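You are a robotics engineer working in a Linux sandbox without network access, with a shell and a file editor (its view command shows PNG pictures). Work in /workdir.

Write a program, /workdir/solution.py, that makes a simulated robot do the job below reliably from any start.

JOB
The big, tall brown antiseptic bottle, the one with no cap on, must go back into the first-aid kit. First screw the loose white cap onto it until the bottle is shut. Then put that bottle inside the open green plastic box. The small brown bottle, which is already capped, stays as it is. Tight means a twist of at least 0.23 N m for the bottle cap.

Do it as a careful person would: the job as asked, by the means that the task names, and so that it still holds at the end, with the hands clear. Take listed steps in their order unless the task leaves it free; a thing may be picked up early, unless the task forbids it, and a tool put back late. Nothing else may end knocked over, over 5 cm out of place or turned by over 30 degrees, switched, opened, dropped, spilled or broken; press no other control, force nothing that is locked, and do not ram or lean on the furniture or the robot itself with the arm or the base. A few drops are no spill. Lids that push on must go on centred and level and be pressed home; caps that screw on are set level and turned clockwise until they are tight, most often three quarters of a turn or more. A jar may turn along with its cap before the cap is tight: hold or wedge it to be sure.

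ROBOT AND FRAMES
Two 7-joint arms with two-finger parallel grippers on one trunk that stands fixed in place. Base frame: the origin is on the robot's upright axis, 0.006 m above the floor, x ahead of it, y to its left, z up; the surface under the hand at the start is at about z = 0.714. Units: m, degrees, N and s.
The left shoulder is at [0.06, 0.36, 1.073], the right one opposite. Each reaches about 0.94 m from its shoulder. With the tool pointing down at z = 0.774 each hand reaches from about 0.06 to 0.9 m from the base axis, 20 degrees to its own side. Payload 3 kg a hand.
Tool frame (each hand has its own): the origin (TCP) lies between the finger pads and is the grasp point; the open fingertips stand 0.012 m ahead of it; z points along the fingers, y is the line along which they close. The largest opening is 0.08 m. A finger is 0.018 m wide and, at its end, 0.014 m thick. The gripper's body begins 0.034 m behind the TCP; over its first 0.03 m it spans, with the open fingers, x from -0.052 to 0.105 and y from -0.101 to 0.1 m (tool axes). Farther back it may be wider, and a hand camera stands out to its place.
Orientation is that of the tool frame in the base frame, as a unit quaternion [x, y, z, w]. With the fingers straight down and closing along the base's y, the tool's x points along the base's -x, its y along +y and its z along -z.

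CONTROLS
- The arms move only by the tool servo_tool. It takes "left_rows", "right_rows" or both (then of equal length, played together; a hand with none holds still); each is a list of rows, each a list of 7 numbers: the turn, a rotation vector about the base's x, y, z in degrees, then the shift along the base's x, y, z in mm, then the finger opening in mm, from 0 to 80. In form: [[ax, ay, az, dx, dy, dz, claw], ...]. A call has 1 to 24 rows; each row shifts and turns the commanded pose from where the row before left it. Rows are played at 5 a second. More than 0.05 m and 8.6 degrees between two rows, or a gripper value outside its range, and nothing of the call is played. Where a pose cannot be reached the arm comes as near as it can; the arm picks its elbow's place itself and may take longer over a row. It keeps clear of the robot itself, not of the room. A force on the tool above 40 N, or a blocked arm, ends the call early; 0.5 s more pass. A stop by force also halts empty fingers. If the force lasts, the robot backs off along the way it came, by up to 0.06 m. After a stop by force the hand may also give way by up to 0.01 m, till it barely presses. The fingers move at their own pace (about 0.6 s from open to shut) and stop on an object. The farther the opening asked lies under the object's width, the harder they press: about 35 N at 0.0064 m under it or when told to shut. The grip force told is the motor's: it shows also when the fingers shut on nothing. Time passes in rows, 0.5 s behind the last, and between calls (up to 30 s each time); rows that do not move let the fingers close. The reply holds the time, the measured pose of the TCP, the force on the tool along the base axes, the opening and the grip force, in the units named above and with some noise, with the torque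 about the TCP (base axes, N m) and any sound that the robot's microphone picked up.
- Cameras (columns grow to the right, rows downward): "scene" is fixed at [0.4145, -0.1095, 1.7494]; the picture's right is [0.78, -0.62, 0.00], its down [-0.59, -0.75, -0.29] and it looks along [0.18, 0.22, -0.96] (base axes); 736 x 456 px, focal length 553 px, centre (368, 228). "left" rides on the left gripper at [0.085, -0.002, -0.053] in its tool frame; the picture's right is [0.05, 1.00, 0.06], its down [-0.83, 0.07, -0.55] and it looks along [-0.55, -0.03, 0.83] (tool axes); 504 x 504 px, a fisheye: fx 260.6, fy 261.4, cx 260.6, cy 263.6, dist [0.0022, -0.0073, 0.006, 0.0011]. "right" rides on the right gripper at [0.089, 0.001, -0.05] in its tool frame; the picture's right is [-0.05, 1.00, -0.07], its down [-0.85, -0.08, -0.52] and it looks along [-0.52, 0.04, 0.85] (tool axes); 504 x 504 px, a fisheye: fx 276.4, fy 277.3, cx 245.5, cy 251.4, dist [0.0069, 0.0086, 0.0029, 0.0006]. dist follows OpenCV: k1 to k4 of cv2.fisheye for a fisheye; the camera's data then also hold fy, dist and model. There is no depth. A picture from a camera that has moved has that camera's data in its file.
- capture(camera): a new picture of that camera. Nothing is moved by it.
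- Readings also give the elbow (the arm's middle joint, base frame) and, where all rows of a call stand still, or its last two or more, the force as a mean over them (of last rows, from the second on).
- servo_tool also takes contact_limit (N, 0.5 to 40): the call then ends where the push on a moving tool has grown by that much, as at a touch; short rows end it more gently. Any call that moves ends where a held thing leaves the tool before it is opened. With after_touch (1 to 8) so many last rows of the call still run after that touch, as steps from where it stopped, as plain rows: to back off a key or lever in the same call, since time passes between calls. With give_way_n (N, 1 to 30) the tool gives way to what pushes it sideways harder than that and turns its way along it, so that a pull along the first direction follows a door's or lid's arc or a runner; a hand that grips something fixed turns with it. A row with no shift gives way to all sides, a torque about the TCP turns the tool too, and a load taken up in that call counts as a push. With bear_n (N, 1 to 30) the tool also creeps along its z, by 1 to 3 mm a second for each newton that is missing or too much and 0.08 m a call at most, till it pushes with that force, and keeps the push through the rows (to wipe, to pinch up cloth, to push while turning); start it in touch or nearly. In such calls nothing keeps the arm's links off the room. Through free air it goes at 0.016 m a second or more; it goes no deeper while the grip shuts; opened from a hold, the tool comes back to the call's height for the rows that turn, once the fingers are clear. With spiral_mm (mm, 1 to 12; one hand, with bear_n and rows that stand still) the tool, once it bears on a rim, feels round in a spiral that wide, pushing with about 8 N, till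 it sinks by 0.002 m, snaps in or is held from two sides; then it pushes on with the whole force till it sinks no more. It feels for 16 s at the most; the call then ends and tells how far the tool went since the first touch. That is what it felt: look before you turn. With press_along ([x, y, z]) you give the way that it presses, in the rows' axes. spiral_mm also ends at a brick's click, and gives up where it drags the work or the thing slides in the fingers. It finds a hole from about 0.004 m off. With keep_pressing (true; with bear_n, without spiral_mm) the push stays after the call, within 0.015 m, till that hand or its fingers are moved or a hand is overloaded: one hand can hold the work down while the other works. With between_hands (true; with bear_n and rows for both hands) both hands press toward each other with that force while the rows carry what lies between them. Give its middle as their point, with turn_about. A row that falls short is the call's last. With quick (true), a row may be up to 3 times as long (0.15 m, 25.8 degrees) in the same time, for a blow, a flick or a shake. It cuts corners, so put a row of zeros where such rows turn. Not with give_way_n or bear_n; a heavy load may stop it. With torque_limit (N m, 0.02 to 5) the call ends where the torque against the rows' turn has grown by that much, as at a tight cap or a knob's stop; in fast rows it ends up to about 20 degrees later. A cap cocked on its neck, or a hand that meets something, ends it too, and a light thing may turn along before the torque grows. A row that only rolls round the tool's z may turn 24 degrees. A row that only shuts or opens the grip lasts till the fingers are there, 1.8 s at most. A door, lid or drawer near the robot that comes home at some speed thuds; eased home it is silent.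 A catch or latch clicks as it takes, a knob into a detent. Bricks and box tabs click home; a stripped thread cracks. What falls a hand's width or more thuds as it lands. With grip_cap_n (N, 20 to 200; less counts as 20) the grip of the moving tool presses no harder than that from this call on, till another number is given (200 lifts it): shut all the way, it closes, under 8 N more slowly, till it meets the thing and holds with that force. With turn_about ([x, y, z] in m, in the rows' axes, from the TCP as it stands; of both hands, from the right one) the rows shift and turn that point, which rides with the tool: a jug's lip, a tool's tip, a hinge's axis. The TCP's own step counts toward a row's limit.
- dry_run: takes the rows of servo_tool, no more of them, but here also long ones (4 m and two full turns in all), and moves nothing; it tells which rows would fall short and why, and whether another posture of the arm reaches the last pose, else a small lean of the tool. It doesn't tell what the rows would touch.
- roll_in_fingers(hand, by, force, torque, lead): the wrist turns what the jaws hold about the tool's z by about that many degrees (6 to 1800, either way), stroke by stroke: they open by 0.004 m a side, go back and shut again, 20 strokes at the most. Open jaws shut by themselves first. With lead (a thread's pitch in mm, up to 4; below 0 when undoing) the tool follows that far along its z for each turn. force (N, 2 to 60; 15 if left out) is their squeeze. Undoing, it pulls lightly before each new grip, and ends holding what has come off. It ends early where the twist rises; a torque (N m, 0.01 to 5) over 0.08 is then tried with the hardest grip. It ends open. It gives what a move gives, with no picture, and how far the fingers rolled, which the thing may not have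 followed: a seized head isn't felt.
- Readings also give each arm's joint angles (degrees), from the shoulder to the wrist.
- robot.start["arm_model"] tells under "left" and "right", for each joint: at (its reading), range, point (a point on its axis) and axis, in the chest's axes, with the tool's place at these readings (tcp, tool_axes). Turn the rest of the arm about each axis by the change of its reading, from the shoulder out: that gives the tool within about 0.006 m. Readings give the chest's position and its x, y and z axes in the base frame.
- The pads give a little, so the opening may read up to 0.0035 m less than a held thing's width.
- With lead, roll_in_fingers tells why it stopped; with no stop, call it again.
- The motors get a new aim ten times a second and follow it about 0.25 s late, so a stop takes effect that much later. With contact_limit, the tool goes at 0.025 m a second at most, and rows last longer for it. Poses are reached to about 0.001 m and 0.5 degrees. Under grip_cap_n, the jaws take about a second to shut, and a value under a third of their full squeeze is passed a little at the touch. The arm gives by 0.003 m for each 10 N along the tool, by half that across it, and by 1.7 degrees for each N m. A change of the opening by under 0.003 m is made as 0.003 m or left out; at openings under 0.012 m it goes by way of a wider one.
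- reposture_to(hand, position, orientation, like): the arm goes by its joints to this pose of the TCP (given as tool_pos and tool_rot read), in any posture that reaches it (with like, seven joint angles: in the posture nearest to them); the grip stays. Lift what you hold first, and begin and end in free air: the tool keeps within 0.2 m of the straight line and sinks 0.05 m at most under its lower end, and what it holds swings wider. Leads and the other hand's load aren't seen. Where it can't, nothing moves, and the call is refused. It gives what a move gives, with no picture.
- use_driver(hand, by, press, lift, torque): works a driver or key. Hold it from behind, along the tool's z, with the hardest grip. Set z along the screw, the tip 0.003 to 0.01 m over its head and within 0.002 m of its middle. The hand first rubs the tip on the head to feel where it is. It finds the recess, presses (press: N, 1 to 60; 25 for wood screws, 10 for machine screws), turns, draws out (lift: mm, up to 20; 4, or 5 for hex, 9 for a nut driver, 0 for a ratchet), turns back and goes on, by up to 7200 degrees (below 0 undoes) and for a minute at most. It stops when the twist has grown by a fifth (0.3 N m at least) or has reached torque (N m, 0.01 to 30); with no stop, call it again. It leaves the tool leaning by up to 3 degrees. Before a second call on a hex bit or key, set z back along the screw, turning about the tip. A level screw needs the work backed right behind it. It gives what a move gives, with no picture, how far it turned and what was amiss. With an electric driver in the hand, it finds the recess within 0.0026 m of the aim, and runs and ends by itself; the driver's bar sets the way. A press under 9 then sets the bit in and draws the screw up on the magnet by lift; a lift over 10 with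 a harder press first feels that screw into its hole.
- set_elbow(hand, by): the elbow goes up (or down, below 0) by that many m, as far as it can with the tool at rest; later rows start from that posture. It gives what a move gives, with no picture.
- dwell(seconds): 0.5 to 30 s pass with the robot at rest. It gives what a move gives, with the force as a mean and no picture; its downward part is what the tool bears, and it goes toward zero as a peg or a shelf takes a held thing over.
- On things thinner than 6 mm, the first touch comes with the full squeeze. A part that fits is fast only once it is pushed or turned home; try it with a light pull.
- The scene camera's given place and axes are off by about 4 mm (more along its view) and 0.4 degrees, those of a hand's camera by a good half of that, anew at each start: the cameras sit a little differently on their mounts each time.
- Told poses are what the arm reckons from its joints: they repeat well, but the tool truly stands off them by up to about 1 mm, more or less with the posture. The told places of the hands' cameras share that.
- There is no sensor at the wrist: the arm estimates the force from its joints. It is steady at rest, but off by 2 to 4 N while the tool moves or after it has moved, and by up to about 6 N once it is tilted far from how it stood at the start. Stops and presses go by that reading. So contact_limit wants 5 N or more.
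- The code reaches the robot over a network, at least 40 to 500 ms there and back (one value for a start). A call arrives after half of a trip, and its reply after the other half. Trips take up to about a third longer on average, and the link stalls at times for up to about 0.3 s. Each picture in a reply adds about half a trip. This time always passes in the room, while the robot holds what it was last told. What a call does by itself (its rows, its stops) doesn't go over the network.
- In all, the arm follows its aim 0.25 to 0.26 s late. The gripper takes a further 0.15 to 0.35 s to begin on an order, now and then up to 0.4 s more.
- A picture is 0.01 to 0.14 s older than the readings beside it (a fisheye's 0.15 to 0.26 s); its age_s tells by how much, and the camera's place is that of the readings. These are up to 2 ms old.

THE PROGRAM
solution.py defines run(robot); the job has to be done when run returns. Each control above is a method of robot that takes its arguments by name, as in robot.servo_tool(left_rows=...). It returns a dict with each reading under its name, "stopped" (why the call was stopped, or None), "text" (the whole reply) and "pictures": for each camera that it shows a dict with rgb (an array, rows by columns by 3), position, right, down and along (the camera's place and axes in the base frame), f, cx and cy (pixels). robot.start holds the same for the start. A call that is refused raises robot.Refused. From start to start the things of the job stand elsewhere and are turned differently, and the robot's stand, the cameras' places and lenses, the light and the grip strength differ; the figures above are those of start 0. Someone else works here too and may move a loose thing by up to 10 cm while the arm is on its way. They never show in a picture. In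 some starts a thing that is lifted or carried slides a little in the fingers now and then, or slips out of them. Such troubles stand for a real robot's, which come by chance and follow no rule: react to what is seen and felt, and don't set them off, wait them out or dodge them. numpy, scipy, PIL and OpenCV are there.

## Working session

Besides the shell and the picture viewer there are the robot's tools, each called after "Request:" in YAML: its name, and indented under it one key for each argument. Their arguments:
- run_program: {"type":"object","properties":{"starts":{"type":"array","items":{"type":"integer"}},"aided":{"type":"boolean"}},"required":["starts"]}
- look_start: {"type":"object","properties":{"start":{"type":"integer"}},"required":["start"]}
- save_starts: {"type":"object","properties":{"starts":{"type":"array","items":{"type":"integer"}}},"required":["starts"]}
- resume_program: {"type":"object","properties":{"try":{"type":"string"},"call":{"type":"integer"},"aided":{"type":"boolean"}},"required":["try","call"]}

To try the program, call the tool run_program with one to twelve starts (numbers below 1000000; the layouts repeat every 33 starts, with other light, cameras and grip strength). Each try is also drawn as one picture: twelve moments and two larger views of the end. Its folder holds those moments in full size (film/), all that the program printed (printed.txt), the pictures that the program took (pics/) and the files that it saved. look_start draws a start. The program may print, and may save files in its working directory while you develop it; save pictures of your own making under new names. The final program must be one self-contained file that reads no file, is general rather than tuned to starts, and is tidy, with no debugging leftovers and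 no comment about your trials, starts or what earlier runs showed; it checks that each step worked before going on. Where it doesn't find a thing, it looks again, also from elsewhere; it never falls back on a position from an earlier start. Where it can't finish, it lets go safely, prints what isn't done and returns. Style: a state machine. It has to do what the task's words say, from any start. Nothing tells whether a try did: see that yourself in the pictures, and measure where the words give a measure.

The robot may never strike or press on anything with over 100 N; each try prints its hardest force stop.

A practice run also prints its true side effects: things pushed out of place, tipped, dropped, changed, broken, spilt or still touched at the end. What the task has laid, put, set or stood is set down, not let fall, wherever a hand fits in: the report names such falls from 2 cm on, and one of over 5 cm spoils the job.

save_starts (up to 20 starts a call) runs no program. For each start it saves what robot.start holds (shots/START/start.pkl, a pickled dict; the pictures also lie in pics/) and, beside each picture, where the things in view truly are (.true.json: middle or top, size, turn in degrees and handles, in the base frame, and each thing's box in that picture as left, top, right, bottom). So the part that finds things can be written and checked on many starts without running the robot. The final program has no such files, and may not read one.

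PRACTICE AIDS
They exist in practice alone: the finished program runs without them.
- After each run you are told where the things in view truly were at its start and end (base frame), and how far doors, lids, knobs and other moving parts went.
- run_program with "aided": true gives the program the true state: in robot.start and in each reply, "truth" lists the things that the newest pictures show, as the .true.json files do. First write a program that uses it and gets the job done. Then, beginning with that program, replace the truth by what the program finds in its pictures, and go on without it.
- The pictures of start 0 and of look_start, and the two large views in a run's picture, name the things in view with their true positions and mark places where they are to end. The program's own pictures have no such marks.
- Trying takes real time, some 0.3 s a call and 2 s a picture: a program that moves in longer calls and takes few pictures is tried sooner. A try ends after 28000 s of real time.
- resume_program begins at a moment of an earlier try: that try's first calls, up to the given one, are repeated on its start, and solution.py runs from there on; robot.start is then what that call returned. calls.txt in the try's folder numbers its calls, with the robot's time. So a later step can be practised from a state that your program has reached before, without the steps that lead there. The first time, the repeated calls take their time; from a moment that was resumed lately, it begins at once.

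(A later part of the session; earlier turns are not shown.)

```bash
cd /workdir && cat src/head.py src/arms.py src/vision.py
```

```text
"""Screws the loose cap onto the tall antiseptic bottle and stands the bottle in the first-aid box.

The bottle is stood on a clear patch of the table, where the right hand holds it while the left hand seats the
cap and turns it tight. The left hand then carries it to a bare part of the box's floor. The steps are the states
of a state machine (class Job); each one checks its outcome and names the state that follows.
"""
from collections import Counter
from copy import copy
from typing import NamedTuple

import cv2
import numpy as np
from scipy import ndimage
from scipy.spatial.transform import Rotation

UP = np.array([0.0, 0.0, 1.0])


def heading(degrees):
    return np.array([np.cos(np.radians(degrees)), np.sin(np.radians(degrees)), 0.0])


def bearing(vector):
    return float(np.degrees(np.arctan2(vector[1], vector[0])))


def wrap(degrees, period=360.0):
    return (degrees + period / 2) % period - period / 2


def norm(vectors):
    return np.linalg.norm(vectors, axis=-1)


def apart(places, other):
    """The level distance."""
    return norm((places - other)[..., :2])


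def unit(vectors):
    return vectors / (norm(vectors)[..., None] + 1e-12)


def turned(degrees):
    return Rotation.from_euler("z", degrees, degrees=True).as_matrix()


def laid(degrees):
    """The axes of a thing that lies with its top toward that heading."""
    return np.column_stack([heading(degrees + 90), UP, heading(degrees)])


def lattice(*axes):
    return np.stack(np.meshgrid(*axes, indexing="ij"), axis=-1)


# ---------------------------------------------------------------- arms

# Resting pose of each hand: position, azimuth, joint angles.
REST = {"left": ((0.56, 0.30, 1.12), 90.0, (4, -8, 2, 120, 0, 68, -83)),
        "right": ((0.56, -0.36, 1.12), 270.0, (0, -8, 0, 120, 0, 68, -90))}


def attitude(azimuth, lean=0.0):
    """Tool axes with the camera toward azimuth and the fingers leaning that way from straight down."""
    out, a = heading(azimuth), np.radians(lean)
    x, z = out * np.cos(a) + UP * np.sin(a), out * np.sin(a) - UP * np.cos(a)
    return np.column_stack([x, np.cross(z, x), z])


class Pose(NamedTuple):
    """A pose of the tool in which the jaws close along a level line."""
    pos: np.ndarray
    azimuth: float
    lean: float = 0.0

    @property
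    def axes(self):
        return attitude(self.azimuth, self.lean)

    def raised(self, height):
        return self._replace(pos=self.pos + UP * height)

    def backed(self, distance):
        return self._replace(pos=self.pos - self.axes[:, 2] * distance)


class Hand:
    """One arm. While it carries something, taken_at is the pose where it took it."""

    def __init__(self, robot, readings, name):
        self.robot, self.readings, self.name = robot, readings, name
        self.rest, self.mid_azimuth, self.rest_joints = REST[name]
        self.camera_offset = np.zeros(3)
        self.claw, self.taken_at, self.let_go_at, self.missed = 80.0, None, None, []
        self.resync()

    pos = property(lambda self: np.array(self.readings[self.name + "_tool_pos"]))
    axes = property(lambda self: Rotation.from_quat(self.readings[self.name + "_tool_rot"]).as_matrix())
    width = property(lambda self: self.readings[self.name + "_gripper_width"])
    force = property(lambda self: np.array(self.readings[self.name + "_wrist_force"]))
    twist = property(lambda self: self.readings[self.name + "_torque"][2])

    def wrapped(self, azimuth):
        """The same azimuth, counted within the wrist's range."""
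        return self.mid_azimuth + wrap(azimuth - self.mid_azimuth)

    def resync(self):
        """Takes the measured pose as the commanded one."""
        self.goal, self.goal_axes = self.pos, self.axes
        _, y, z = self.goal_axes.T
        self.azimuth = self.wrapped(bearing(y) + 90)
        self.lean = np.degrees(np.arctan2(z @ heading(self.azimuth), -z[2]))

    def call(self, control, **arguments):
        reply = getattr(self.robot, control)(**arguments)
        self.readings.update(reply)
        return reply

    def play(self, rows, **options):
        return self.call("servo_tool", **{self.name + "_rows": rows}, **options)

    def rows_to(self, pos, azimuth, lean, step, turn):
        """Rows to a pose, each with the pose it commands. Rounding is carried from row to row."""
        swing = np.hypot(azimuth - self.azimuth, lean - self.lean)
        count = int(max(1, np.ceil(norm(pos - self.goal) / step), np.ceil(swing / turn)))
        at, axes, rows = self.goal, self.goal_axes, []
        for share in np.arange(1, count + 1) / count:
            wanted = attitude(self.azimuth + share * (azimuth - self.azimuth), self.lean + share * (lean - self.lean))
            spin = Rotation.from_matrix(wanted @ axes.T).as_rotvec(degrees=True)
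            spin = (spin * min(1.0, 8.4 / (norm(spin) + 1e-9))).round(1)
            shift = ((self.goal + share * (pos - self.goal) - at) * 1000).round(1)
            at, axes = at + shift / 1000, Rotation.from_rotvec(spin, degrees=True).as_matrix() @ axes
            rows.append(([*map(float, spin), *map(float, shift), self.claw], at, axes))
        return rows

    def move(self, pos, azimuth=None, lean=None, step=0.04, turn=7.5, **options):
        """Goes straight to a pose. Returns False if the move ended early or fell short."""
        azimuth = self.azimuth if azimuth is None else self.wrapped(azimuth)
        lean = self.lean if lean is None else lean
        rows = self.rows_to(np.asarray(pos, float), azimuth, lean, step, turn)
        for first in range(0, len(rows), 24):
            part = rows[first:first + 24]
            reply = self.play([row for row, _, _ in part], **options)
            if reply["stopped"] or "out of reach" in reply["text"]:
                self.resync()
                return False
            _, self.goal, self.goal_axes = part[-1]
        self.azimuth, self.lean = azimuth, lean
        return True

    def settle(self, pos, azimuth=None, lean=None, within=0.0005):
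        """Moves to a pose in free air and trims what the arm misses it by."""
        if not self.move(pos, azimuth, lean, step=0.02):
            return False
        for _ in range(4):
            miss = self.pos - pos
            if norm(miss[:2]) < within and abs(miss[2]) < 0.001:
                break
            self.goal = self.goal + 0.6 * miss
            self.move(pos)
        return True

    def reaches(self, *poses):
        ghost, rows = copy(self), []
        for pos, azimuth, lean in poses:
            rows += ghost.rows_to(pos, self.wrapped(azimuth), lean, step=0.2, turn=50)
            (_, ghost.goal, ghost.goal_axes), ghost.azimuth, ghost.lean = rows[-1], self.wrapped(azimuth), lean
        return "every row is in reach" in self.robot.dry_run(**{self.name + "_rows": [row for row, _, _ in rows]})["text"]

    def jaws(self, opening_mm, force=200):
        """Opens or shuts the jaws and returns the opening once they have come to rest."""
        self.claw = float(opening_mm)
        for _ in range(3):
            self.play([[0, 0, 0, 0, 0, 0, self.claw]], grip_cap_n=force)
            if abs(self.width * 1000 - self.claw) < 2 or (self.claw == 0 and self.readings[self.name + "_grip_force"] > 10):
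                break
        return self.width

    def grip(self, size, force=200):
        """Closes gently on a thing of about that size and returns the width held."""
        if self.width > size + 0.014:
            self.jaws(round(size * 1000) + 10)
        self.jaws(0, 20)
        return self.jaws(0, force) if force > 20 else self.width

    def press(self, newtons, rows=4, **options):
        """Creeps along the fingers until the tool pushes with that force."""
        self.play([[0, 0, 0, 0, 0, 0, self.claw]] * rows, bear_n=newtons, **options)
        self.goal = self.pos

    def travel(self, pos, azimuth, lean=0.0, over=0.0):
        """Goes to a pose; a longer way is covered no lower than over."""
        if norm((pos - self.goal)[:2]) > 0.08:
            if self.goal[2] < over - 0.01 and not self.move([*self.goal[:2], over]):
                return False
            if pos[2] < over - 0.01 and not self.move([*pos[:2], over], azimuth, lean):
                return False
        return self.move(pos, azimuth, lean)

    def pick_up(self, grip, size, force=200):
        """Goes along the fingers to a pose and shuts them. If they hold nothing of that size, they draw back again."""
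        self.claw = min(80.0, round(size * 1000) + 30.0)
        if norm(self.goal - grip.pos) > 0.002 and self.move(*grip.backed(0.03)):
            self.move(*grip, step=0.005, contact_limit=12)
        if norm(self.pos - grip.pos) < 0.005 and abs(self.grip(size, force) - size) < 0.004:
            self.taken_at = grip
            return True
        self.missed.append(grip)
        self.let_go()
        return False

    def carry(self, rest, lift):
        """Lifts the load and brings it over a pose. Returns whether it got there in the fingers."""
        return self.move(*self.taken_at.raised(lift), step=min(0.025, lift / 4)) and self.move(*rest.raised(lift), step=0.008, turn=4)

    def set_down(self, rest):
        """Lowers the load, if it is still held, until it rests at about that pose, and lets go."""
        if self.width > 0.008 and self.move([*rest.pos[:2], self.goal[2]], rest.azimuth, rest.lean, step=0.015):
            if self.goal[2] < rest.pos[2] + 0.035 or self.move(*rest.raised(0.03), step=0.015):
                self.move(*rest.raised(-0.001), step=0.002, contact_limit=8)
        self.let_go()

    def let_go(self):
        self.let_go_at = self.pos
        self.jaws(min(80, round(self.width * 1000) + 24))
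        self.move(self.goal - self.goal_axes[:, 2] * 0.06, step=0.015)
        self.claw, self.taken_at = 80.0, None

    def park(self):
        """Goes up and to the side, from where the camera overlooks the table."""
        if norm(self.goal - self.rest) < 0.002:
            return
        self.travel(np.array(self.rest), self.mid_azimuth, over=self.rest[2] - 0.16)
        if np.abs(np.subtract(self.readings[self.name + "_joint angles"], self.rest_joints)).max() > 20:
            try:
                self.call("reposture_to", hand=self.name, position=list(self.rest), like=list(self.rest_joints),
                          orientation=Rotation.from_matrix(attitude(self.mid_azimuth)).as_quat().tolist())
            except self.robot.Refused:
                return
            self.resync()


# ---------------------------------------------------------------- pictures

# Weights on the logarithms of red, green and blue that make a thing stand out from its surroundings.
AMBER = (0.6, -0.2, -0.4)
BROWN = (0.5, -0.5, -0.7)
PALE = (-0.5, 0.3, 1.0)
GREY = (-1.3, 0.0, 1.3)
GREEN = (-1.0, 1.3, -0.3)
CREAM = (0.7, 0.6, -1.3)
DARK = (-0.3, -0.4, -0.3)
LIGHT = (0.3, 0.4, 0.3)


class View:
    """A picture with the pose of its camera."""

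    def __init__(self, picture, hand=None):
        self.lens, self.hand, self.maps = picture, hand, {}
        self.tone = np.log(cv2.GaussianBlur(np.asarray(picture["rgb"], np.float32), (0, 0), 0.8) + 10)
        self.axes = np.column_stack([picture[key] for key in ("right", "down", "along")])
        self.eye = np.array(picture["position"], float)
        if hand:
            self.tool_pos, self.tool_axes, self.opening = hand.pos, hand.axes, hand.width
            self.eye += hand.axes @ hand.camera_offset

    def since(self, earlier):
        """A picture that is dark where this one differs from an earlier one of the same fixed camera."""
        view, change = copy(self), self.tone - earlier.tone
        view.tone, view.maps = -cv2.GaussianBlur(np.abs(change - np.median(change, axis=(0, 1))), (0, 0), 1.5), {}
        return view

    def project(self, points):
        """Columns, rows and angles off the optical axis."""
        lens = self.lens
        x, y, z = np.moveaxis((points - self.eye) @ self.axes, -1, 0)
        radius = np.hypot(x, y) + 1e-12
        angle = np.arctan2(radius, z)
        if lens.get("model") == "fisheye":
            spread = angle * np.polyval([*lens["dist"][::-1], 1.0], angle ** 2) / radius
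        else:
            spread = 1 / np.maximum(z, 1e-6)
        return lens["f"] * x * spread + lens["cx"], lens.get("fy", lens["f"]) * y * spread + lens["cy"], angle

    def sample(self, points, cue):
        if cue not in self.maps:
            self.maps[cue] = self.tone @ np.float32(cue)
        columns, rows, _ = self.project(points)
        return ndimage.map_coordinates(self.maps[cue], [rows, columns], order=1, mode="nearest")

    def fall(self, inner, outer, cues):
        """By how much the clearest of the cues falls from inner to outer points."""
        return np.max([self.sample(inner, cue) - self.sample(outer, cue) for cue in cues], axis=0)

    def sees(self, points):
        """Which points lie in the picture and are not hidden by the camera's own gripper."""
        columns, rows, angle = self.project(points)
        height, width, _ = self.tone.shape
        seen = (angle < 1.0) & (columns > 3) & (columns < width - 4) & (rows > 3) & (rows < height - 4)
        if self.hand:
            eye, local = (self.eye - self.tool_pos) @ self.tool_axes, (points - self.tool_pos) @ self.tool_axes
            for plane in (0.010, -0.010):
                share = (eye[0] - plane) / np.maximum(eye[0] - local[..., 0], 1e-6)
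                aside = np.abs(eye[1] + share * (local[..., 1] - eye[1])) - self.opening / 2
                ahead = eye[2] + share * (local[..., 2] - eye[2])
                finger = (ahead < 0.013) & (np.abs(aside - 0.006 + 0.7 * np.minimum(ahead + 0.002, 0)) < 0.009)
                seen &= ~((share < 1) & (finger | (ahead < -0.036)))
        return seen

    def pixel(self, points):
        """The size of a pixel at those points."""
        return np.linalg.norm(points - self.eye, axis=-1) / self.lens["f"]

    def edges(self, points, normals, cues, reach):
        """How far along each normal a cue falls most steeply, and by how much."""
        pixel = self.pixel(points)
        count = int(max(4, 2 * reach / pixel.mean()))
        steps = np.arange(-count - 3, count + 4) / 2
        line = points[:, None] + (pixel[:, None] * steps)[..., None] * normals[:, None]
        fall = self.fall(line[:, :-4], line[:, 4:], cues)
        best = 1 + np.argmax((fall * (1 - 2 * (steps[2:-2] / count) ** 2))[:, 1:-1], axis=1)
        before, peak, after = (fall[np.arange(len(best)), best + k] for k in (-1, 0, 1))
        fine = np.clip((after - before) / np.maximum(2 * (2 * peak - before - after), 1e-6), -1, 1)
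        return (steps[best + 2] + fine / 2) * pixel, peak

    def spots(self, centres, radius, margin, cue):
        """How far a ball at each centre stands out from a ring round it; 0 where it is out of sight."""
        across = unit(np.cross(centres - self.eye, self.axes[:, 1]))
        along = np.cross(across, unit(centres - self.eye))
        ring = [np.cos(a) * across + np.sin(a) * along for a in np.radians(np.arange(0, 360, 36))]
        inside = np.sort([self.sample(centres + 0.5 * radius * way, cue) for way in ring[::2]], axis=0)
        outside = np.sort([self.sample(centres + (radius + margin) * way, cue) for way in ring], axis=0)
        return (inside[1] - outside[-3]) * self.sees(centres)


class Border:
    """The border of a patch: a path in mm that runs anticlockwise round it, seen from the side that it faces."""

    def __init__(self, cue, path, faces=None):
        path = np.array(path) / 1000
        path = np.vstack([np.linspace(a, b, 2 + int(norm(b - a) / 0.002))[:-1] for a, b in zip(path, path[1:])] + [path[-1:]])
        self.cues, self.faces = [cue], faces
        self.points, self.tangents = (path[1:] + path[:-1]) / 2, np.diff(path, axis=0)

    def trace(self, eye):
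        rays = unit(eye - self.points)
        shown = np.full(len(rays), True) if self.faces is None else rays @ self.faces > 0.12
        return self.points[shown], unit(np.cross(self.tangents, rays))[shown]


class Solid:
    """A stack of rings, of which the silhouette shows."""

    def __init__(self, cues, rings):
        rings = np.array(rings, float)
        levels = np.linspace(rings[0, 0], rings[-1, 0], 2 + int((rings[-1, 0] - rings[0, 0]) / 4))
        mesh = np.array([ring(*(np.interp(level, rings[:, 0], column) for column in rings.T))[:-1] for level in levels])
        mesh = np.concatenate([mesh[:1] * UP, mesh, mesh[-1:] * UP]) / 1000
        beside = np.roll(mesh, -1, axis=1)
        faces = unit(np.cross(beside[:-1] - mesh[1:], beside[1:] - mesh[:-1]))
        level_edges = ((mesh + beside)[1:-1] / 2, faces[:-1], faces[1:])
        rising_edges = ((mesh[1:-2] + mesh[2:-1]) / 2, faces[1:-1], np.roll(faces, 1, axis=1)[1:-1])
        self.cues = cues
        self.points, self.first, self.second = (np.concatenate(pair).reshape(-1, 3) for pair in zip(level_edges, rising_edges))

    def trace(self, eye):
        one, other = (np.sum(faces * (eye - self.points), axis=1, keepdims=True) for faces in (self.first, self.second))
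        shown = (one * other < 0)[:, 0]
        return self.points[shown], unit(self.first * np.abs(other) + self.second * np.abs(one))[shown]


def ring(level, length, width=None, corner=None):
    """A closed path round a circle, or round a rounded rectangle with those half sides."""
    width, corner = width or length, corner or length
    ways = np.array([heading(angle)[:2] for angle in range(1, 360, 2)])
    path = np.vstack([[length, 0], np.sign(ways) * [length - corner, width - corner] + corner * ways, [length, 0]])
    run = np.r_[0, np.cumsum(norm(np.diff(path, axis=0)))]
    marks = np.linspace(0, run[-1], 49)
    return np.column_stack([np.interp(marks, run, path[:, 0]), np.interp(marks, run, path[:, 1]), np.full(49, level)])


class Thing:
    """A model at a pose. Its support is the share of its outline that each picture bears out."""

    def __init__(self, parts, origin, axes=np.eye(3)):
        self.parts, self.origin, self.axes = parts, np.array(origin, float), axes
        self.scale, self.support, self.contrast = 1.0, np.zeros(1), 0.0

    yaw = property(lambda self: bearing(self.axes[:, 0]))
    axis = property(lambda self: self.axes[:, 2])
    upright = property(lambda self: self.axis[2] > 0.5)
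    lying = property(lambda self: abs(self.axis[2]) <= 0.5)

    def outlines(self, view):
        """For each part: the outline points in sight, their outward normals and its cues."""
        for part in self.parts:
            points, normals = part.trace((view.eye - self.origin) @ self.axes / self.scale)
            points, normals = self.origin + self.scale * points @ self.axes.T, normals @ self.axes.T
            seen = view.sees(points)
            if seen.any():
                yield points[seen], normals[seen], part.cues

    def search(self, views, reach, rise=0.0, turns=(0,), step=0.002):
        """Moves to the nearby place and turn where the outline shows the most contrast."""
        level, upward = (step * np.arange(-round(span / step), round(span / step) + 1) for span in (reach, rise))
        shifts, options = lattice(level, level, upward).reshape(-1, 1, 3), []
        for turn in turns:
            trial = Thing(self.parts, self.origin, turned(turn) @ self.axes)
            total, count = np.zeros(len(shifts)), 20
            for view in views:
                for points, normals, cues in trial.outlines(view):
                    at, gap = points[::2] + shifts, (normals * np.maximum(0.7 * step, 1.2 * view.pixel(points))[:, None])[::2]
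                    total += np.tanh(view.fall(at - gap, at + gap, cues) / 0.25).sum(axis=1)
                    count += len(gap)
            options.append((total.max() / np.sqrt(count), self.origin + shifts[total.argmax(), 0], trial.axes))
        self.contrast, self.origin, self.axes = max(options, key=lambda option: option[0])
        return self

    def fit(self, views, rise=0.0, turn=0.0, tilt=0.0, scale=0.02, reach=0.003):
        """Draws the outline onto the pictures' edges. Rise, turn, tilt and scale say how uncertain these are."""
        freedom, change = np.array([0.05, 0.05, rise, tilt, tilt, turn, scale]), np.zeros(7)
        for span in reach * np.array([1, 1, 0.6, 0.4, 0.4]):
            slopes, misses, falls = self.measure(views, span)
            slopes, step = slopes * freedom, np.zeros(7)
            for tolerance in (4, 2, 1, 0.6):
                weights = np.clip(falls / 0.15, 0, 1) ** 2 / (1 + ((misses - slopes @ step) / tolerance) ** 2) / 4
                step = np.linalg.solve((slopes.T * weights) @ slopes + np.eye(7), (slopes.T * weights) @ misses - change)
            change += step
            step *= freedom
            self.origin, self.scale = self.origin + step[:3], self.scale * (1 + step[6])
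            self.axes = Rotation.from_rotvec(step[3:6]).as_matrix() @ self.axes
        self.support = np.array([self.support_in(view) for view in views])
        return self

    def support_in(self, view):
        _, misses, falls = self.measure([view], 0.0015)
        return np.sum((falls > 0.06) & (np.abs(misses) < 1.3)) / max(len(falls), 30)

    def measure(self, views, span):
        """For each outline point: how it moves with the pose, how far its edge lies off (in pixels), and its contrast."""
        found = [(np.zeros((0, 7)), [], [])]
        for view in views:
            for points, normals, cues in self.outlines(view):
                misses, falls = view.edges(points, normals, cues, span)
                arms, pixel = points - self.origin, np.maximum(view.pixel(points), 0.0005)
                slopes = np.column_stack([normals, np.cross(arms, normals), np.sum(arms * normals, axis=1)])
                found.append((slopes / pixel[:, None], misses / pixel, falls))
        return map(np.concatenate, zip(*found))


class Area:
    """A level grid of places round a centre; open marks those that are worth a look."""

    def __init__(self, centre, reach_x, reach_y, step):
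        self.places = centre + lattice(*(np.arange(-reach, reach + step / 2, step) for reach in (reach_x, reach_y)), [0])[:, :, 0]
        self.open = np.full(self.places.shape[:2], True)

    def peaks(self, score, count):
        """The places of the highest local maxima."""
        found = np.argwhere((score == ndimage.maximum_filter(score, 7)) & (score > 0) & self.open)
        return [self.places[tuple(at)] for at in sorted(found, key=lambda at: -score[tuple(at)])[:count]]

    def best(self, score):
        return self.places[self.open][score[self.open].argmax()]
```

```bash
cd /workdir && cat src/things.py
```

```text
# ---------------------------------------------------------------- things

BOTTLE_HEIGHT, CAPPED_HEIGHT, CAP_HEIGHT, BOX_HEIGHT = 0.1315, 0.1365, 0.0205, 0.074
NECK_WIDTH, CAP_WIDTH, BODY_WIDTH, BODY_LENGTH, BODY_MIDDLE = 0.0175, 0.023, 0.030, 0.052, 0.055


def label(side, half_width, bottom, top):
    """The sides and the top of a label that bends round one of the bottle's wide faces."""
    corners = [(-1, bottom)] + [(share, top) for share in np.linspace(-1, 1, 9)] + [(1, bottom)]
    path = [(side * share * half_width, side * (15.5 - 3 * abs(share) ** 3), level) for share, level in corners]
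    return Border(PALE, path, np.array([0, side, 0]))


PAD = np.array([(9.2, 42.5, 8.7), (9.2, 48.5, 8.7), (9.2, 48.5, -5.2), (-9.2, 48.5, -5.2), (-9.2, 42.5, -5.2)])
PADS = [Border(DARK, PAD[::-1]), Border(DARK, PAD * [1, -1, 1])]
LABELS = [label(-1, 22.3, 45, 78), label(1, 21.3, 40, 71.5)]
MOUTH = [Border(AMBER, ring(0, 8.1), UP)]
CAP_TOP = [Border(PALE, ring(0, 11.5), UP)]
BOTTLE = [Border(AMBER, ring(BOTTLE_HEIGHT * 1000, 8.1), UP), *LABELS]
CAPPED = [Border(PALE, ring(CAPPED_HEIGHT * 1000, 11.5), UP), *LABELS]
CAP = [Solid([GREY], [(-10.25, 11.5), (10.25, 11.5)])]
FALLEN = [Solid([BROWN], [(1, 23, 12, 10), (4, 24.5, 13.5, 11), (84, 24.5, 13.5, 11), (93, 22, 13, 11), (101, 17, 11.5, 10),
                        (109, 8.5, 8.5, 8.5), (116, 8.5, 8.5, 8.5)]), *LABELS]
BOX = [Solid([GREEN], [(0, 105, 60, 20), (66, 112, 67, 25), (70, 116.5, 71, 28), (74, 116.5, 71, 28)])]


def best_first(things):
    return sorted(things, key=lambda thing: -thing.contrast)


def best_borne_out(things, least):
    """The thing with the most support, or None if that is too little."""
    best = max(things, key=lambda thing: thing.support.mean())
    note('best', best.origin, best.yaw, best.axis, best.support, sorted(thing.support.mean() for thing in things)[-4:])
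    return best if best.support.mean() > least else None


def green_box(views, area):
    """The box that pictures of the whole table show, or None."""
    places, shifts = area.places, Area(UP * BOX_HEIGHT / 2, 0.05, 0.05, 0.05).places.reshape(-1, 3)
    score = sum(np.clip(view.sample(places + shift, GREEN) - np.median(view.sample(places, GREEN)), 0, 0.4)
                * view.sees(places + shift) for view in views for shift in shifts)
    guesses = best_first(Thing(BOX, place, turned(yaw)).search(views, 0.072, 0, (0, 5), 0.008)
                         for place in area.peaks(score, 2) for yaw in range(-90, 90, 10))[:5]
    return best_borne_out([guess.search(views, 0.008, 0.012, step=0.004)
                           .fit(views, rise=0.003, turn=0.2, scale=0.01, reach=0.012) for guess in guesses], 0.44)


def sight_box(view, near, axes):
    """The box that one picture shows about where it is expected, or None."""
    box = Thing(BOX, near, axes).search([view], 0.12, 0, range(-30, 31, 6), 0.006).fit([view], turn=0.2, reach=0.008)
    note('box', box.origin, box.yaw, box.support, box.scale)
    return box if box.support[0] > 0.45 else None


def outside(box, points):
    """How far points lie outside the box; below 0 within it."""
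    return np.max(np.abs((points - box.origin) @ box.axes) - [0.117, 0.071, BOX_HEIGHT], axis=-1)


def likely_caps(views, area):
    """Places where a cap may stand on its rim."""
    tops = area.places + UP * CAP_HEIGHT
    score = sum(np.clip(ndimage.maximum_filter(view.spots(tops, 0.0115, 0.006, PALE), 3), -0.1, 0.3) for view in views)
    return [top.origin for top in best_first(Thing(CAP_TOP, place + UP * CAP_HEIGHT).search(views, 0.009, 0.009, step=0.003)
                                             for place in area.peaks(ndimage.gaussian_filter(score, 1), 8))[:2]]


def strayed_caps(views, changes, area):
    """Places where a cap may have come to rest, on any face."""
    middles = area.places + UP * CAP_HEIGHT / 2
    score = sum(np.clip(ndimage.maximum_filter(view.spots(middles, 0.013, 0.007, GREY), 3), 0, 0.25) for view in views)
    score += np.clip(5 * changes.spots(middles, 0.012, 0.014, DARK), 0, 1)
    return area.peaks(ndimage.gaussian_filter(score, 1), 4)


def cap_pose(views, near):
    """The loose cap that pictures from several sides show within a good hand's width of a place, or None."""
    area = Area(near, 0.12, 0.12, 0.003)
    score = sum(np.clip(view.spots(area.places, 0.013, 0.007, GREY), 0, 0.25) for view in views)
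    options = [Thing(CAP, place, axes).search(views, 0.012, 0.012, (-15, 0, 15), 0.003).fit(views, rise=0.01, turn=0.2, scale=0)
               for place in [near, *area.peaks(ndimage.gaussian_filter(score, 1), 3)]
               for axes in [np.eye(3), *map(laid, range(0, 180, 45))]]
    cap = max(options, key=lambda option: option.support.mean())
    view = max(views, key=lambda view: abs(unit(view.eye - cap.origin) @ cap.axis))
    end = np.sign((view.eye - cap.origin) @ cap.axis)
    middle, rim = (np.median(view.sample(cap.origin + ring(end * 10.25, radius) @ cap.axes.T / 1000, DARK)) for radius in (5, 10.3))
    hollow = middle > rim + 0.21
    if hollow == (end > 0):
        cap.axes = cap.axes * [1, -1, -1]
    note('cap pose', cap.origin, cap.axis, cap.support, middle - rim, sorted(o.support.mean() for o in options)[-4:])
    return cap if cap.support.mean() > 0.55 else None


def slide_in_fingers(view, middle):
    """How far a held cap hangs below where its middle should be."""
    def edge(drop):
        return sum(np.tanh(10 * np.abs(view.sample(points - 0.0006 * normals, DARK) - view.sample(points + 0.0006 * normals, DARK))).mean()
                   for points, normals, _ in Thing(CAP, middle - UP * drop).outlines(view))

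    return max(np.arange(-0.002, 0.016, 0.0005), key=edge)


def likely_bottles(views, area, model):
    shoulders, tops = area.places + UP * 0.095, area.places + UP * BOTTLE_HEIGHT
    score = sum(np.clip(view.spots(shoulders, 0.014, 0.02, BROWN), -0.05, 0.4)
                + np.clip(ndimage.maximum_filter(view.spots(tops, 0.008, 0.007, model[0].cue), 5), 0, 0.4) for view in views)
    return best_first(Thing(model, place).search(views, 0.012, 0.009, range(0, 360, 20), 0.003)
                      for place in area.peaks(ndimage.gaussian_filter(score, 1), 8))[:2]


def laid_bottle(place, way, roll):
    """A bottle that lies with its body over a place, on a wide face or, rolled by a quarter turn, on a narrow one."""
    height = (BODY_LENGTH if roll % 180 else BODY_WIDTH) / 2
    return Thing(FALLEN, place + UP * height - heading(way) * BODY_MIDDLE, laid(way) @ turned(roll))


def lying_size(bottle):
    """How high a lying bottle is, and how wide."""
    return (BODY_LENGTH, BODY_WIDTH) if abs(bottle.axes[2, 0]) > 0.7 else (BODY_WIDTH, BODY_LENGTH)


def likely_fallen_bottles(views, changes, area):
    middles = area.places + UP * 0.02
    brown = np.median([view.sample(middles, BROWN) - np.median(view.sample(middles[area.open], BROWN)) for view in views], axis=0)
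    score = ndimage.gaussian_filter(np.clip(changes.sample(middles, DARK), 0, 0.5) + np.clip(brown, 0, 0.5), 5)
    return best_first(best_first(laid_bottle(place, way, roll).search(views, 0.04, step=0.005)
                                 for way in range(0, 360, 15) for roll in (0, 90))[0] for place in area.peaks(score, 8))[:2]


def fallen_bottle(views, place, way):
    """The bottle that lies over a place, about along that heading, or None."""
    options = [laid_bottle(place, way + turn, roll).search(views, 0.027, 0.006, (-8, -4, 0, 4, 8), 0.003)
               .fit(views, rise=0.01, turn=0.2, tilt=0.05, scale=0) for turn in (0, 180) for roll in range(0, 360, 90)]
    return best_borne_out(options, 0.4)


def sight(view, disc, near):
    """The disc that one picture shows within a good hand's width of where it is expected, or None."""
    area = Area(near, 0.12, 0.12, 0.003)
    area.open = apart(area.places, near) < 0.115
    score = view.spots(area.places, norm(disc[0].points[0]), 0.005, disc[0].cue)
    found = [Thing(disc, place).search([view], 0.006).fit([view], scale=0.06) for place in [near, *area.peaks(score, 6)]]
    found = [thing for thing in found if thing.support[0] > 0.65 and abs(thing.scale - 1) < 0.15]
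    return max(found, key=lambda thing: thing.support[0] - norm(thing.origin - near), default=None)


def roughness(views, area):
    """How sharply the colour changes from place to place, as most of the pictures have it."""
    return np.median([np.hypot(*(ndimage.gaussian_gradient_magnitude(view.sample(area.places, cue), 1) for cue in (PALE, GREEN)))
                      for view in views], axis=0)


def table_top(views, area, box):
    """Marks the places on the table: the hull of the largest plain patch and the box."""
    patches, _ = ndimage.label(ndimage.maximum_filter(roughness(views, area), 3) < 0.06)
    known = (patches == np.bincount(patches[patches > 0], minlength=1).argmax()) | (outside(box, area.places) < 0.04)
    hull = cv2.convexHull(np.argwhere(known.T).astype(np.int32))
    return ndimage.maximum_filter(cv2.fillConvexPoly(np.zeros(known.shape, np.uint8), hull, 1), 9) > 0


def bare_table(views, wanted, bottle):
    """The place near a wanted one that has the least round it, the bottle aside."""
    area = Area(wanted, 0.12, 0.12, 0.004)
    area.open = apart(area.places, wanted) < 0.04
    taken = (roughness(views, area) > 0.08) & (apart(area.places, bottle) > 0.08)
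    return area.best(-ndimage.uniform_filter(taken * 1.0, 35) - apart(area.places, wanted))


def bare_floor(view, box):
    """The place on the box's floor that leaves the most room round a bottle standing lengthwise."""
    floor = Area(UP * 0.003, 0.1, 0.058, 0.002)
    floor.places = box.origin + box.scale * floor.places @ box.axes.T
    green = view.sample(floor.places, GREEN)
    bare = ndimage.median_filter((green > np.percentile(green, 70) - 0.15) & (roughness([view], floor) < 0.06), 3)
    room = sum(ndimage.uniform_filter(bare * 1.0, (27 + 2 * margin, 15 + 2 * margin), mode="constant") for margin in range(6))
    return floor.best(room - norm(floor.places[..., :2]))
```

```bash
cd /workdir && sed -n 1,290p src/job.py
```

```text
# ---------------------------------------------------------------- the job

TABLE_GUESS = 0.72          # only until the cameras have measured it
CLEAR = 0.23                # above the table: here a hand passes over everything, the other hand's hold included
ELBOW_ROOM = 0.19           # between the standing bottle and a hand that works down at the table
LOWEST = 0.0135             # of the TCP above the table, with the fingers straight down
LOWEST_LEANING = 0.017
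SEATED_HEIGHT = 0.140       # of the cap's top when it rests on the thread
TIGHT, TWIST_NOISE = 0.23, 0.04     # N m
CAP_FORCE = 25              # N: enough to turn the cap, and gentle on its thin wall
OVER_RIM = BOX_HEIGHT + 0.028
CARRYING = ((40, 0), (30, 0), (40, -12), (50, 0), (30, 12), (20, 0), (50, -15))   # lean and swing; a lean lengthens the reach
TIPPING = 45.0              # the azimuth at which the left wrist leans freely both ways
LEFT_SHOULDER = np.array([0.06, 0.36, 1.073])
HULL = np.vstack([lattice([-0.05, 0.05], np.linspace(-0.1, 0.1, 5), [-0.034]).reshape(-1, 3), [0.105, 0, -0.034],
                  [0, 0.04, 0], [0, -0.04, 0]])

# Where pictures are taken. Lookouts: ahead of and outward from the resting poses. The others: swing, offset, height.
LOOKOUTS = ((0.0, 0.0), (-0.12, -0.1), (0.12, -0.05), (0.0, -0.17), (-0.1, 0.06))
CLOSE_ROUND = ((-40, 0.03, 0.10), (40, 0.03, 0.10), (0, 0.0, 0.075))
HIGH_ROUND = ((-70, 0.055, 0.16), (0, 0.055, 0.16), (70, 0.055, 0.16))


class Job:
    """The state machine. Each state is a method that returns the next state, or None at the end."""

    def __init__(self, robot):
        readings = dict(robot.start)
        self.robot, self.left, self.right = robot, Hand(robot, readings, "left"), Hand(robot, readings, "right")
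        self.table, self.views, self.looks = TABLE_GUESS, [], 0
        self.first_views = self.table_top = None
        self.box = self.bottle = self.cap = None
        self.work_spot = self.spare_spot = self.next_stand = self.mouth = self.cap_top = self.berth = self.stow = None
        self.holding = self.shut = False

    def run(self):
        state, visits = self.prepare, Counter()
        while state:
            visits[state] += 1
            print("state:", state.__name__)
            try:
                state = state() if visits[state] <= 12 or state == self.plan else self.give_up(f"{state.__name__} keeps failing")
            except self.robot.Refused as refusal:
                state = self.give_up(f"a call was refused ({refusal})")

    # ------------------------------------------------------------ looking

    def above(self, place, height):
        return np.array([place[0], place[1], self.table + height])

    def look(self, hand):
        hand.call("dwell", seconds=0.5)
        return View(self.robot.capture(camera=hand.name)["pictures"][hand.name], hand)

    def overview(self):
        """Takes pictures of the whole table; within one search, each time from other places."""
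        ahead, outward = LOOKOUTS[self.looks % len(LOOKOUTS)]
        for hand in sorted((self.left, self.right), key=lambda hand: -abs(hand.pos[1])):
            lookout = hand.rest + heading(0) * ahead + heading(hand.mid_azimuth) * outward
            hand.travel(lookout, hand.mid_azimuth, over=self.table + CLEAR)
        self.views = [self.look(self.left), self.look(self.right), View(self.robot.capture(camera="scene")["pictures"]["scene"])]
        self.first_views, self.looks = self.first_views or self.views, self.looks + 1

    def changes(self):
        """What the scene camera shows as changed since its first picture, or None if that is the only one."""
        return None if self.views is self.first_views else self.views[-1].since(self.first_views[-1])

    def search_area(self):
        """The table. Until the bottle may have come there, the box is left out, and at first what lies round it."""
        area = copy(self.table_top)
        area.places = area.places * [1, 1, 0] + UP * self.table
        if not self.shut:
            in_front = area.places[..., 0] < self.box.origin[0] - 0.05
            area.open = area.open & (outside(self.box, area.places) > 0) & (in_front | (self.looks > 1))
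        return area

    def go_round(self, hand, near, stations):
        views = []
        for swing, offset, height in stations:
            azimuth = hand.mid_azimuth + swing
            hand.travel(near + heading(azimuth) * offset + UP * height, azimuth, over=self.table + CLEAR)
            views.append(self.look(hand))
        return views

    def spot(self, hand, disc, near):
        """Looks for a disc from a safe height and returns its middle, or None."""
        hand.travel(self.above(near, CLEAR), hand.mid_azimuth, over=self.table + CLEAR)
        seen = sight(self.look(hand), disc, near)
        if not seen:
            hand.move(self.above(near, CLEAR + 0.06) + heading(hand.mid_azimuth) * 0.06, (hand.mid_azimuth + 180) / 2)
            seen = sight(self.look(hand), disc, near)
        return seen.origin if seen else None

    def study(self, hand, disc, near):
        """Measures a level disc from three sides. Returns its middle, or None, and the pictures."""
        views = self.go_round(hand, near, CLOSE_ROUND)
        thing = Thing(disc, near).search(views, 0.016, 0.018).fit(views, rise=0.02, scale=0.04)
        note('study', thing.origin, thing.scale, thing.support)
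        return thing.origin if thing.support.min() > 0.5 and thing.support.mean() > 0.72 and abs(thing.scale - 1) < 0.12 else None, views

    def measure_cap(self, near):
        """The loose cap near a place, or None. The cap in the box is the small bottle's."""
        near = self.above(near, CAP_HEIGHT / 2)
        cap = cap_pose(self.go_round(self.nearer_hand(near), near, HIGH_ROUND), near)
        return cap if cap and outside(self.box, cap.origin) > 0 else None

    def bottle_top(self):
        """The disc that tops the bottle now, its height and its width."""
        return (CAP_TOP, CAPPED_HEIGHT, CAP_WIDTH) if self.shut else (MOUTH, BOTTLE_HEIGHT, NECK_WIDTH)

    def measure_bottle(self, near):
        """The bottle that stands near a place, or None."""
        disc, height, _ = self.bottle_top()
        hand = self.nearer_hand(near)
        for _ in range(2):
            top = self.spot(hand, disc, self.above(near, height))
            if top is None:
                return None
            exact, views = self.study(hand, disc, top)
            if exact is not None:
                foot, model = exact - UP * height, CAPPED if self.shut else BOTTLE
                turn = Thing(model, foot).search(views, 0, 0, range(0, 360, 4)).fit(views, turn=0.2, scale=0)
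                note('bottle', foot, turn.yaw, turn.support)
                return Thing(model, foot, turn.axes)
        return None

    def measure_fallen_bottle(self, guess):
        middle = guess.origin + guess.axis * BODY_MIDDLE
        views = self.go_round(self.nearer_hand(middle), middle, HIGH_ROUND)
        return fallen_bottle(views, self.above(middle, 0), bearing(guess.axis))

    # ------------------------------------------------------------ moving

    def make_way(self, hand):
        (self.right if hand is self.left else self.left).park()
        return hand

    def nearer_hand(self, place):
        return self.make_way(self.left if place[1] > -0.1 else self.right)

    def approach(self, hand, grip):
        return hand.travel(*grip.backed(0.07).raised(0.01), over=self.table + CLEAR)

    def clears_box(self, pose):
        return outside(self.box, pose.pos + HULL @ pose.axes.T).min() > 0.005

    def misses(self, place, azimuth):
        """How often a grip at that place, with the jaws along that line, has failed."""
        return sum(norm(grip.pos - place) < 0.012 and abs(wrap(grip.azimuth - azimuth, 180)) < 20
                   for grip in self.left.missed + self.right.missed)

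    def choose_move(self, start, end, azimuths, turn):
        """The hand and its two poses for the easiest move that is in reach and clears the box, or None."""
        def strain(option):
            hand, *poses = option
            return 5 * self.misses(start, poses[0].azimuth) + sum(
                abs(pose.azimuth - hand.mid_azimuth) / 180 + pose.lean / 20 + 3 * apart(pose.pos, hand.rest) for pose in poses)

        options = [(hand, Pose(start, hand.wrapped(azimuth), lean), Pose(end, hand.wrapped(azimuth + turn), lean))
                   for hand in (self.left, self.right) for azimuth in azimuths for lean in (0, 35)]
        for hand, grip, rest in sorted(options, key=strain):
            if self.clears_box(grip) and self.make_way(hand).reaches(grip.backed(0.07), grip, rest):
                return hand, grip, rest
        return None

    def fetch(self, thing, middle, height, width, sides, force):
        """Brings a thing to the spare spot; one that lies is turned so that it can be tipped up there."""
        turn = np.clip(wrap(TIPPING - bearing(thing.axis)), -120, 120) if thing.lying else 0
        azimuths = bearing(thing.axis) + np.arange(sides) * 360 / sides if thing.lying else range(0, 360, 45)
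        move = self.choose_move(middle, self.above(self.spare_spot, height), azimuths, turn)
        if move:
            hand, grip, rest = move
            passes_bottle = self.bottle.upright and apart(np.linspace(grip.pos, rest.pos), self.bottle.origin).min() < 0.15
            if self.approach(hand, grip) and hand.pick_up(grip, width, force):
                hand.set_down(rest if hand.carry(rest, 0.16 if passes_bottle else 0.055) else grip)
                thing.origin = thing.origin + hand.let_go_at - grip.pos
        return bool(move)

    def release(self):
        """Ends the right hand's hold on the bottle."""
        hand = self.right
        hand.move(hand.goal + UP * 0.0015)
        hand.jaws(80)
        hand.move(hand.goal - hand.goal_axes[:, 2] * 0.08)
        hand.park()
        self.holding = False

    def stroke(self, height, turn, force):
        """Turns the cap clockwise by one stroke of the wrist. Returns the twist at its end, as both hands feel it."""
        hand, middle, grip = self.left, self.right.azimuth - 178, np.array([*self.cap_top[:2], height - 0.004])
        hand.claw = 34.0
        if norm(hand.goal - grip) > 0.005:
            hand.settle(grip, middle + turn / 2)
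        hand.move(grip, middle + turn / 2)
        hand.jaws(0, force)
        hand.move(grip, middle - turn / 2, turn=5)
        loaded = hand.twist - self.right.twist
        hand.jaws(34)
        note('stroke', (loaded - hand.twist + self.right.twist) / 2, force, hand.width, hand.force, (hand.pos - grip) * 1000)
        return (loaded - hand.twist + self.right.twist) / 2

    # ------------------------------------------------------------ states that find things

    def prepare(self):
        """Parks the hands and corrects each camera's place by where it sees its own pads."""
        for hand in sorted((self.left, self.right), key=lambda hand: -abs(hand.pos[1])):
            hand.park()
            view = View(self.look(hand).lens)
            pads = Thing(PADS, hand.pos, hand.axes).search([view], 0.008, 0.008).fit([view], 0.05, 0.005, 0.005, scale=0)
            if pads.support[0] > 0.7:
                hand.camera_offset = (hand.pos - pads.origin) @ hand.axes
            note('pads', hand.camera_offset, pads.support)
        return self.find_box

    def find_box(self):
        self.overview()
        self.box = green_box(self.views, Area(self.above((0.65, 0), 0), 0.39, 0.51, 0.015))
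        if not self.box:
            return self.find_box
        return self.plan if self.table_top else self.find_table

    def find_table(self):
        near, far = 0.18, self.box.origin[0] + 0.1
        self.table_top = Area(self.above(((near + far) / 2, -0.08), 0), (far - near) / 2, 0.52, 0.004)
        self.table_top.open = table_top(self.views, self.table_top, self.box)
        return self.plan

    def find_cap(self):
        area, changes = self.search_area(), self.changes()
        for guess in (strayed_caps(self.views, changes, area) if changes else []) + likely_caps(self.views, area):
            note('cap guess', guess)
            self.cap = self.measure_cap(guess)
            if self.cap:
                return self.plan
        self.overview()
        return self.find_cap

    def find_bottle(self):
        area, changes = self.search_area(), self.changes()
        standing = likely_bottles(self.views, area, CAPPED if self.shut else BOTTLE)
        fallen = likely_fallen_bottles(self.views, changes, area) if changes else []
        for guess in best_first(standing + fallen):
            note('bottle guess', guess.origin, guess.contrast, guess.axis)
            self.bottle = self.measure_bottle(guess.origin) if guess.upright else self.measure_fallen_bottle(guess)
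            if self.bottle:
                return self.plan
        self.overview()
        return self.find_bottle

    def check_cap(self):
        """Looks for the loose cap where it was last, then all over the table."""
        if self.holding:
            self.release()
        self.cap = self.measure_cap(self.cap.origin)
        if not self.cap:
            self.overview()
        return self.plan

    def check_bottle(self):
        """Looks for the bottle where it was last, then all over the table."""
        if self.holding:
            self.release()
        self.bottle = self.measure_bottle(self.bottle.origin)
        if not self.bottle:
            self.overview()
        return self.plan

    def plan(self):
        """Chooses the next step by how the bottle and the cap were last seen."""
        if not self.cap:
            return self.find_cap
        if not self.bottle:
            return self.find_bottle
        foot, self.looks = self.bottle.origin, 0
        if self.work_spot is None:
            return self.choose_spots
        if self.shut and outside(self.box, foot + np.outer([0, CAPPED_HEIGHT], self.bottle.axis * [1, 1, 0])).max() < 0:
            return self.finish
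        if self.bottle.lying:
            return self.raise_bottle if self.can_be_tipped(self.bottle) else self.fetch_bottle
        if not self.shut and not self.cap_at_hand():
            return self.clear_cap
        if apart(foot, self.work_spot) > 0.03 or abs(wrap(self.bottle.yaw - 90, 180)) > 12:
            self.next_stand = self.work_spot
            return self.stand_bottle
        self.table = foot[2]
        return self.choose_berth if self.shut else self.hold_bottle
```

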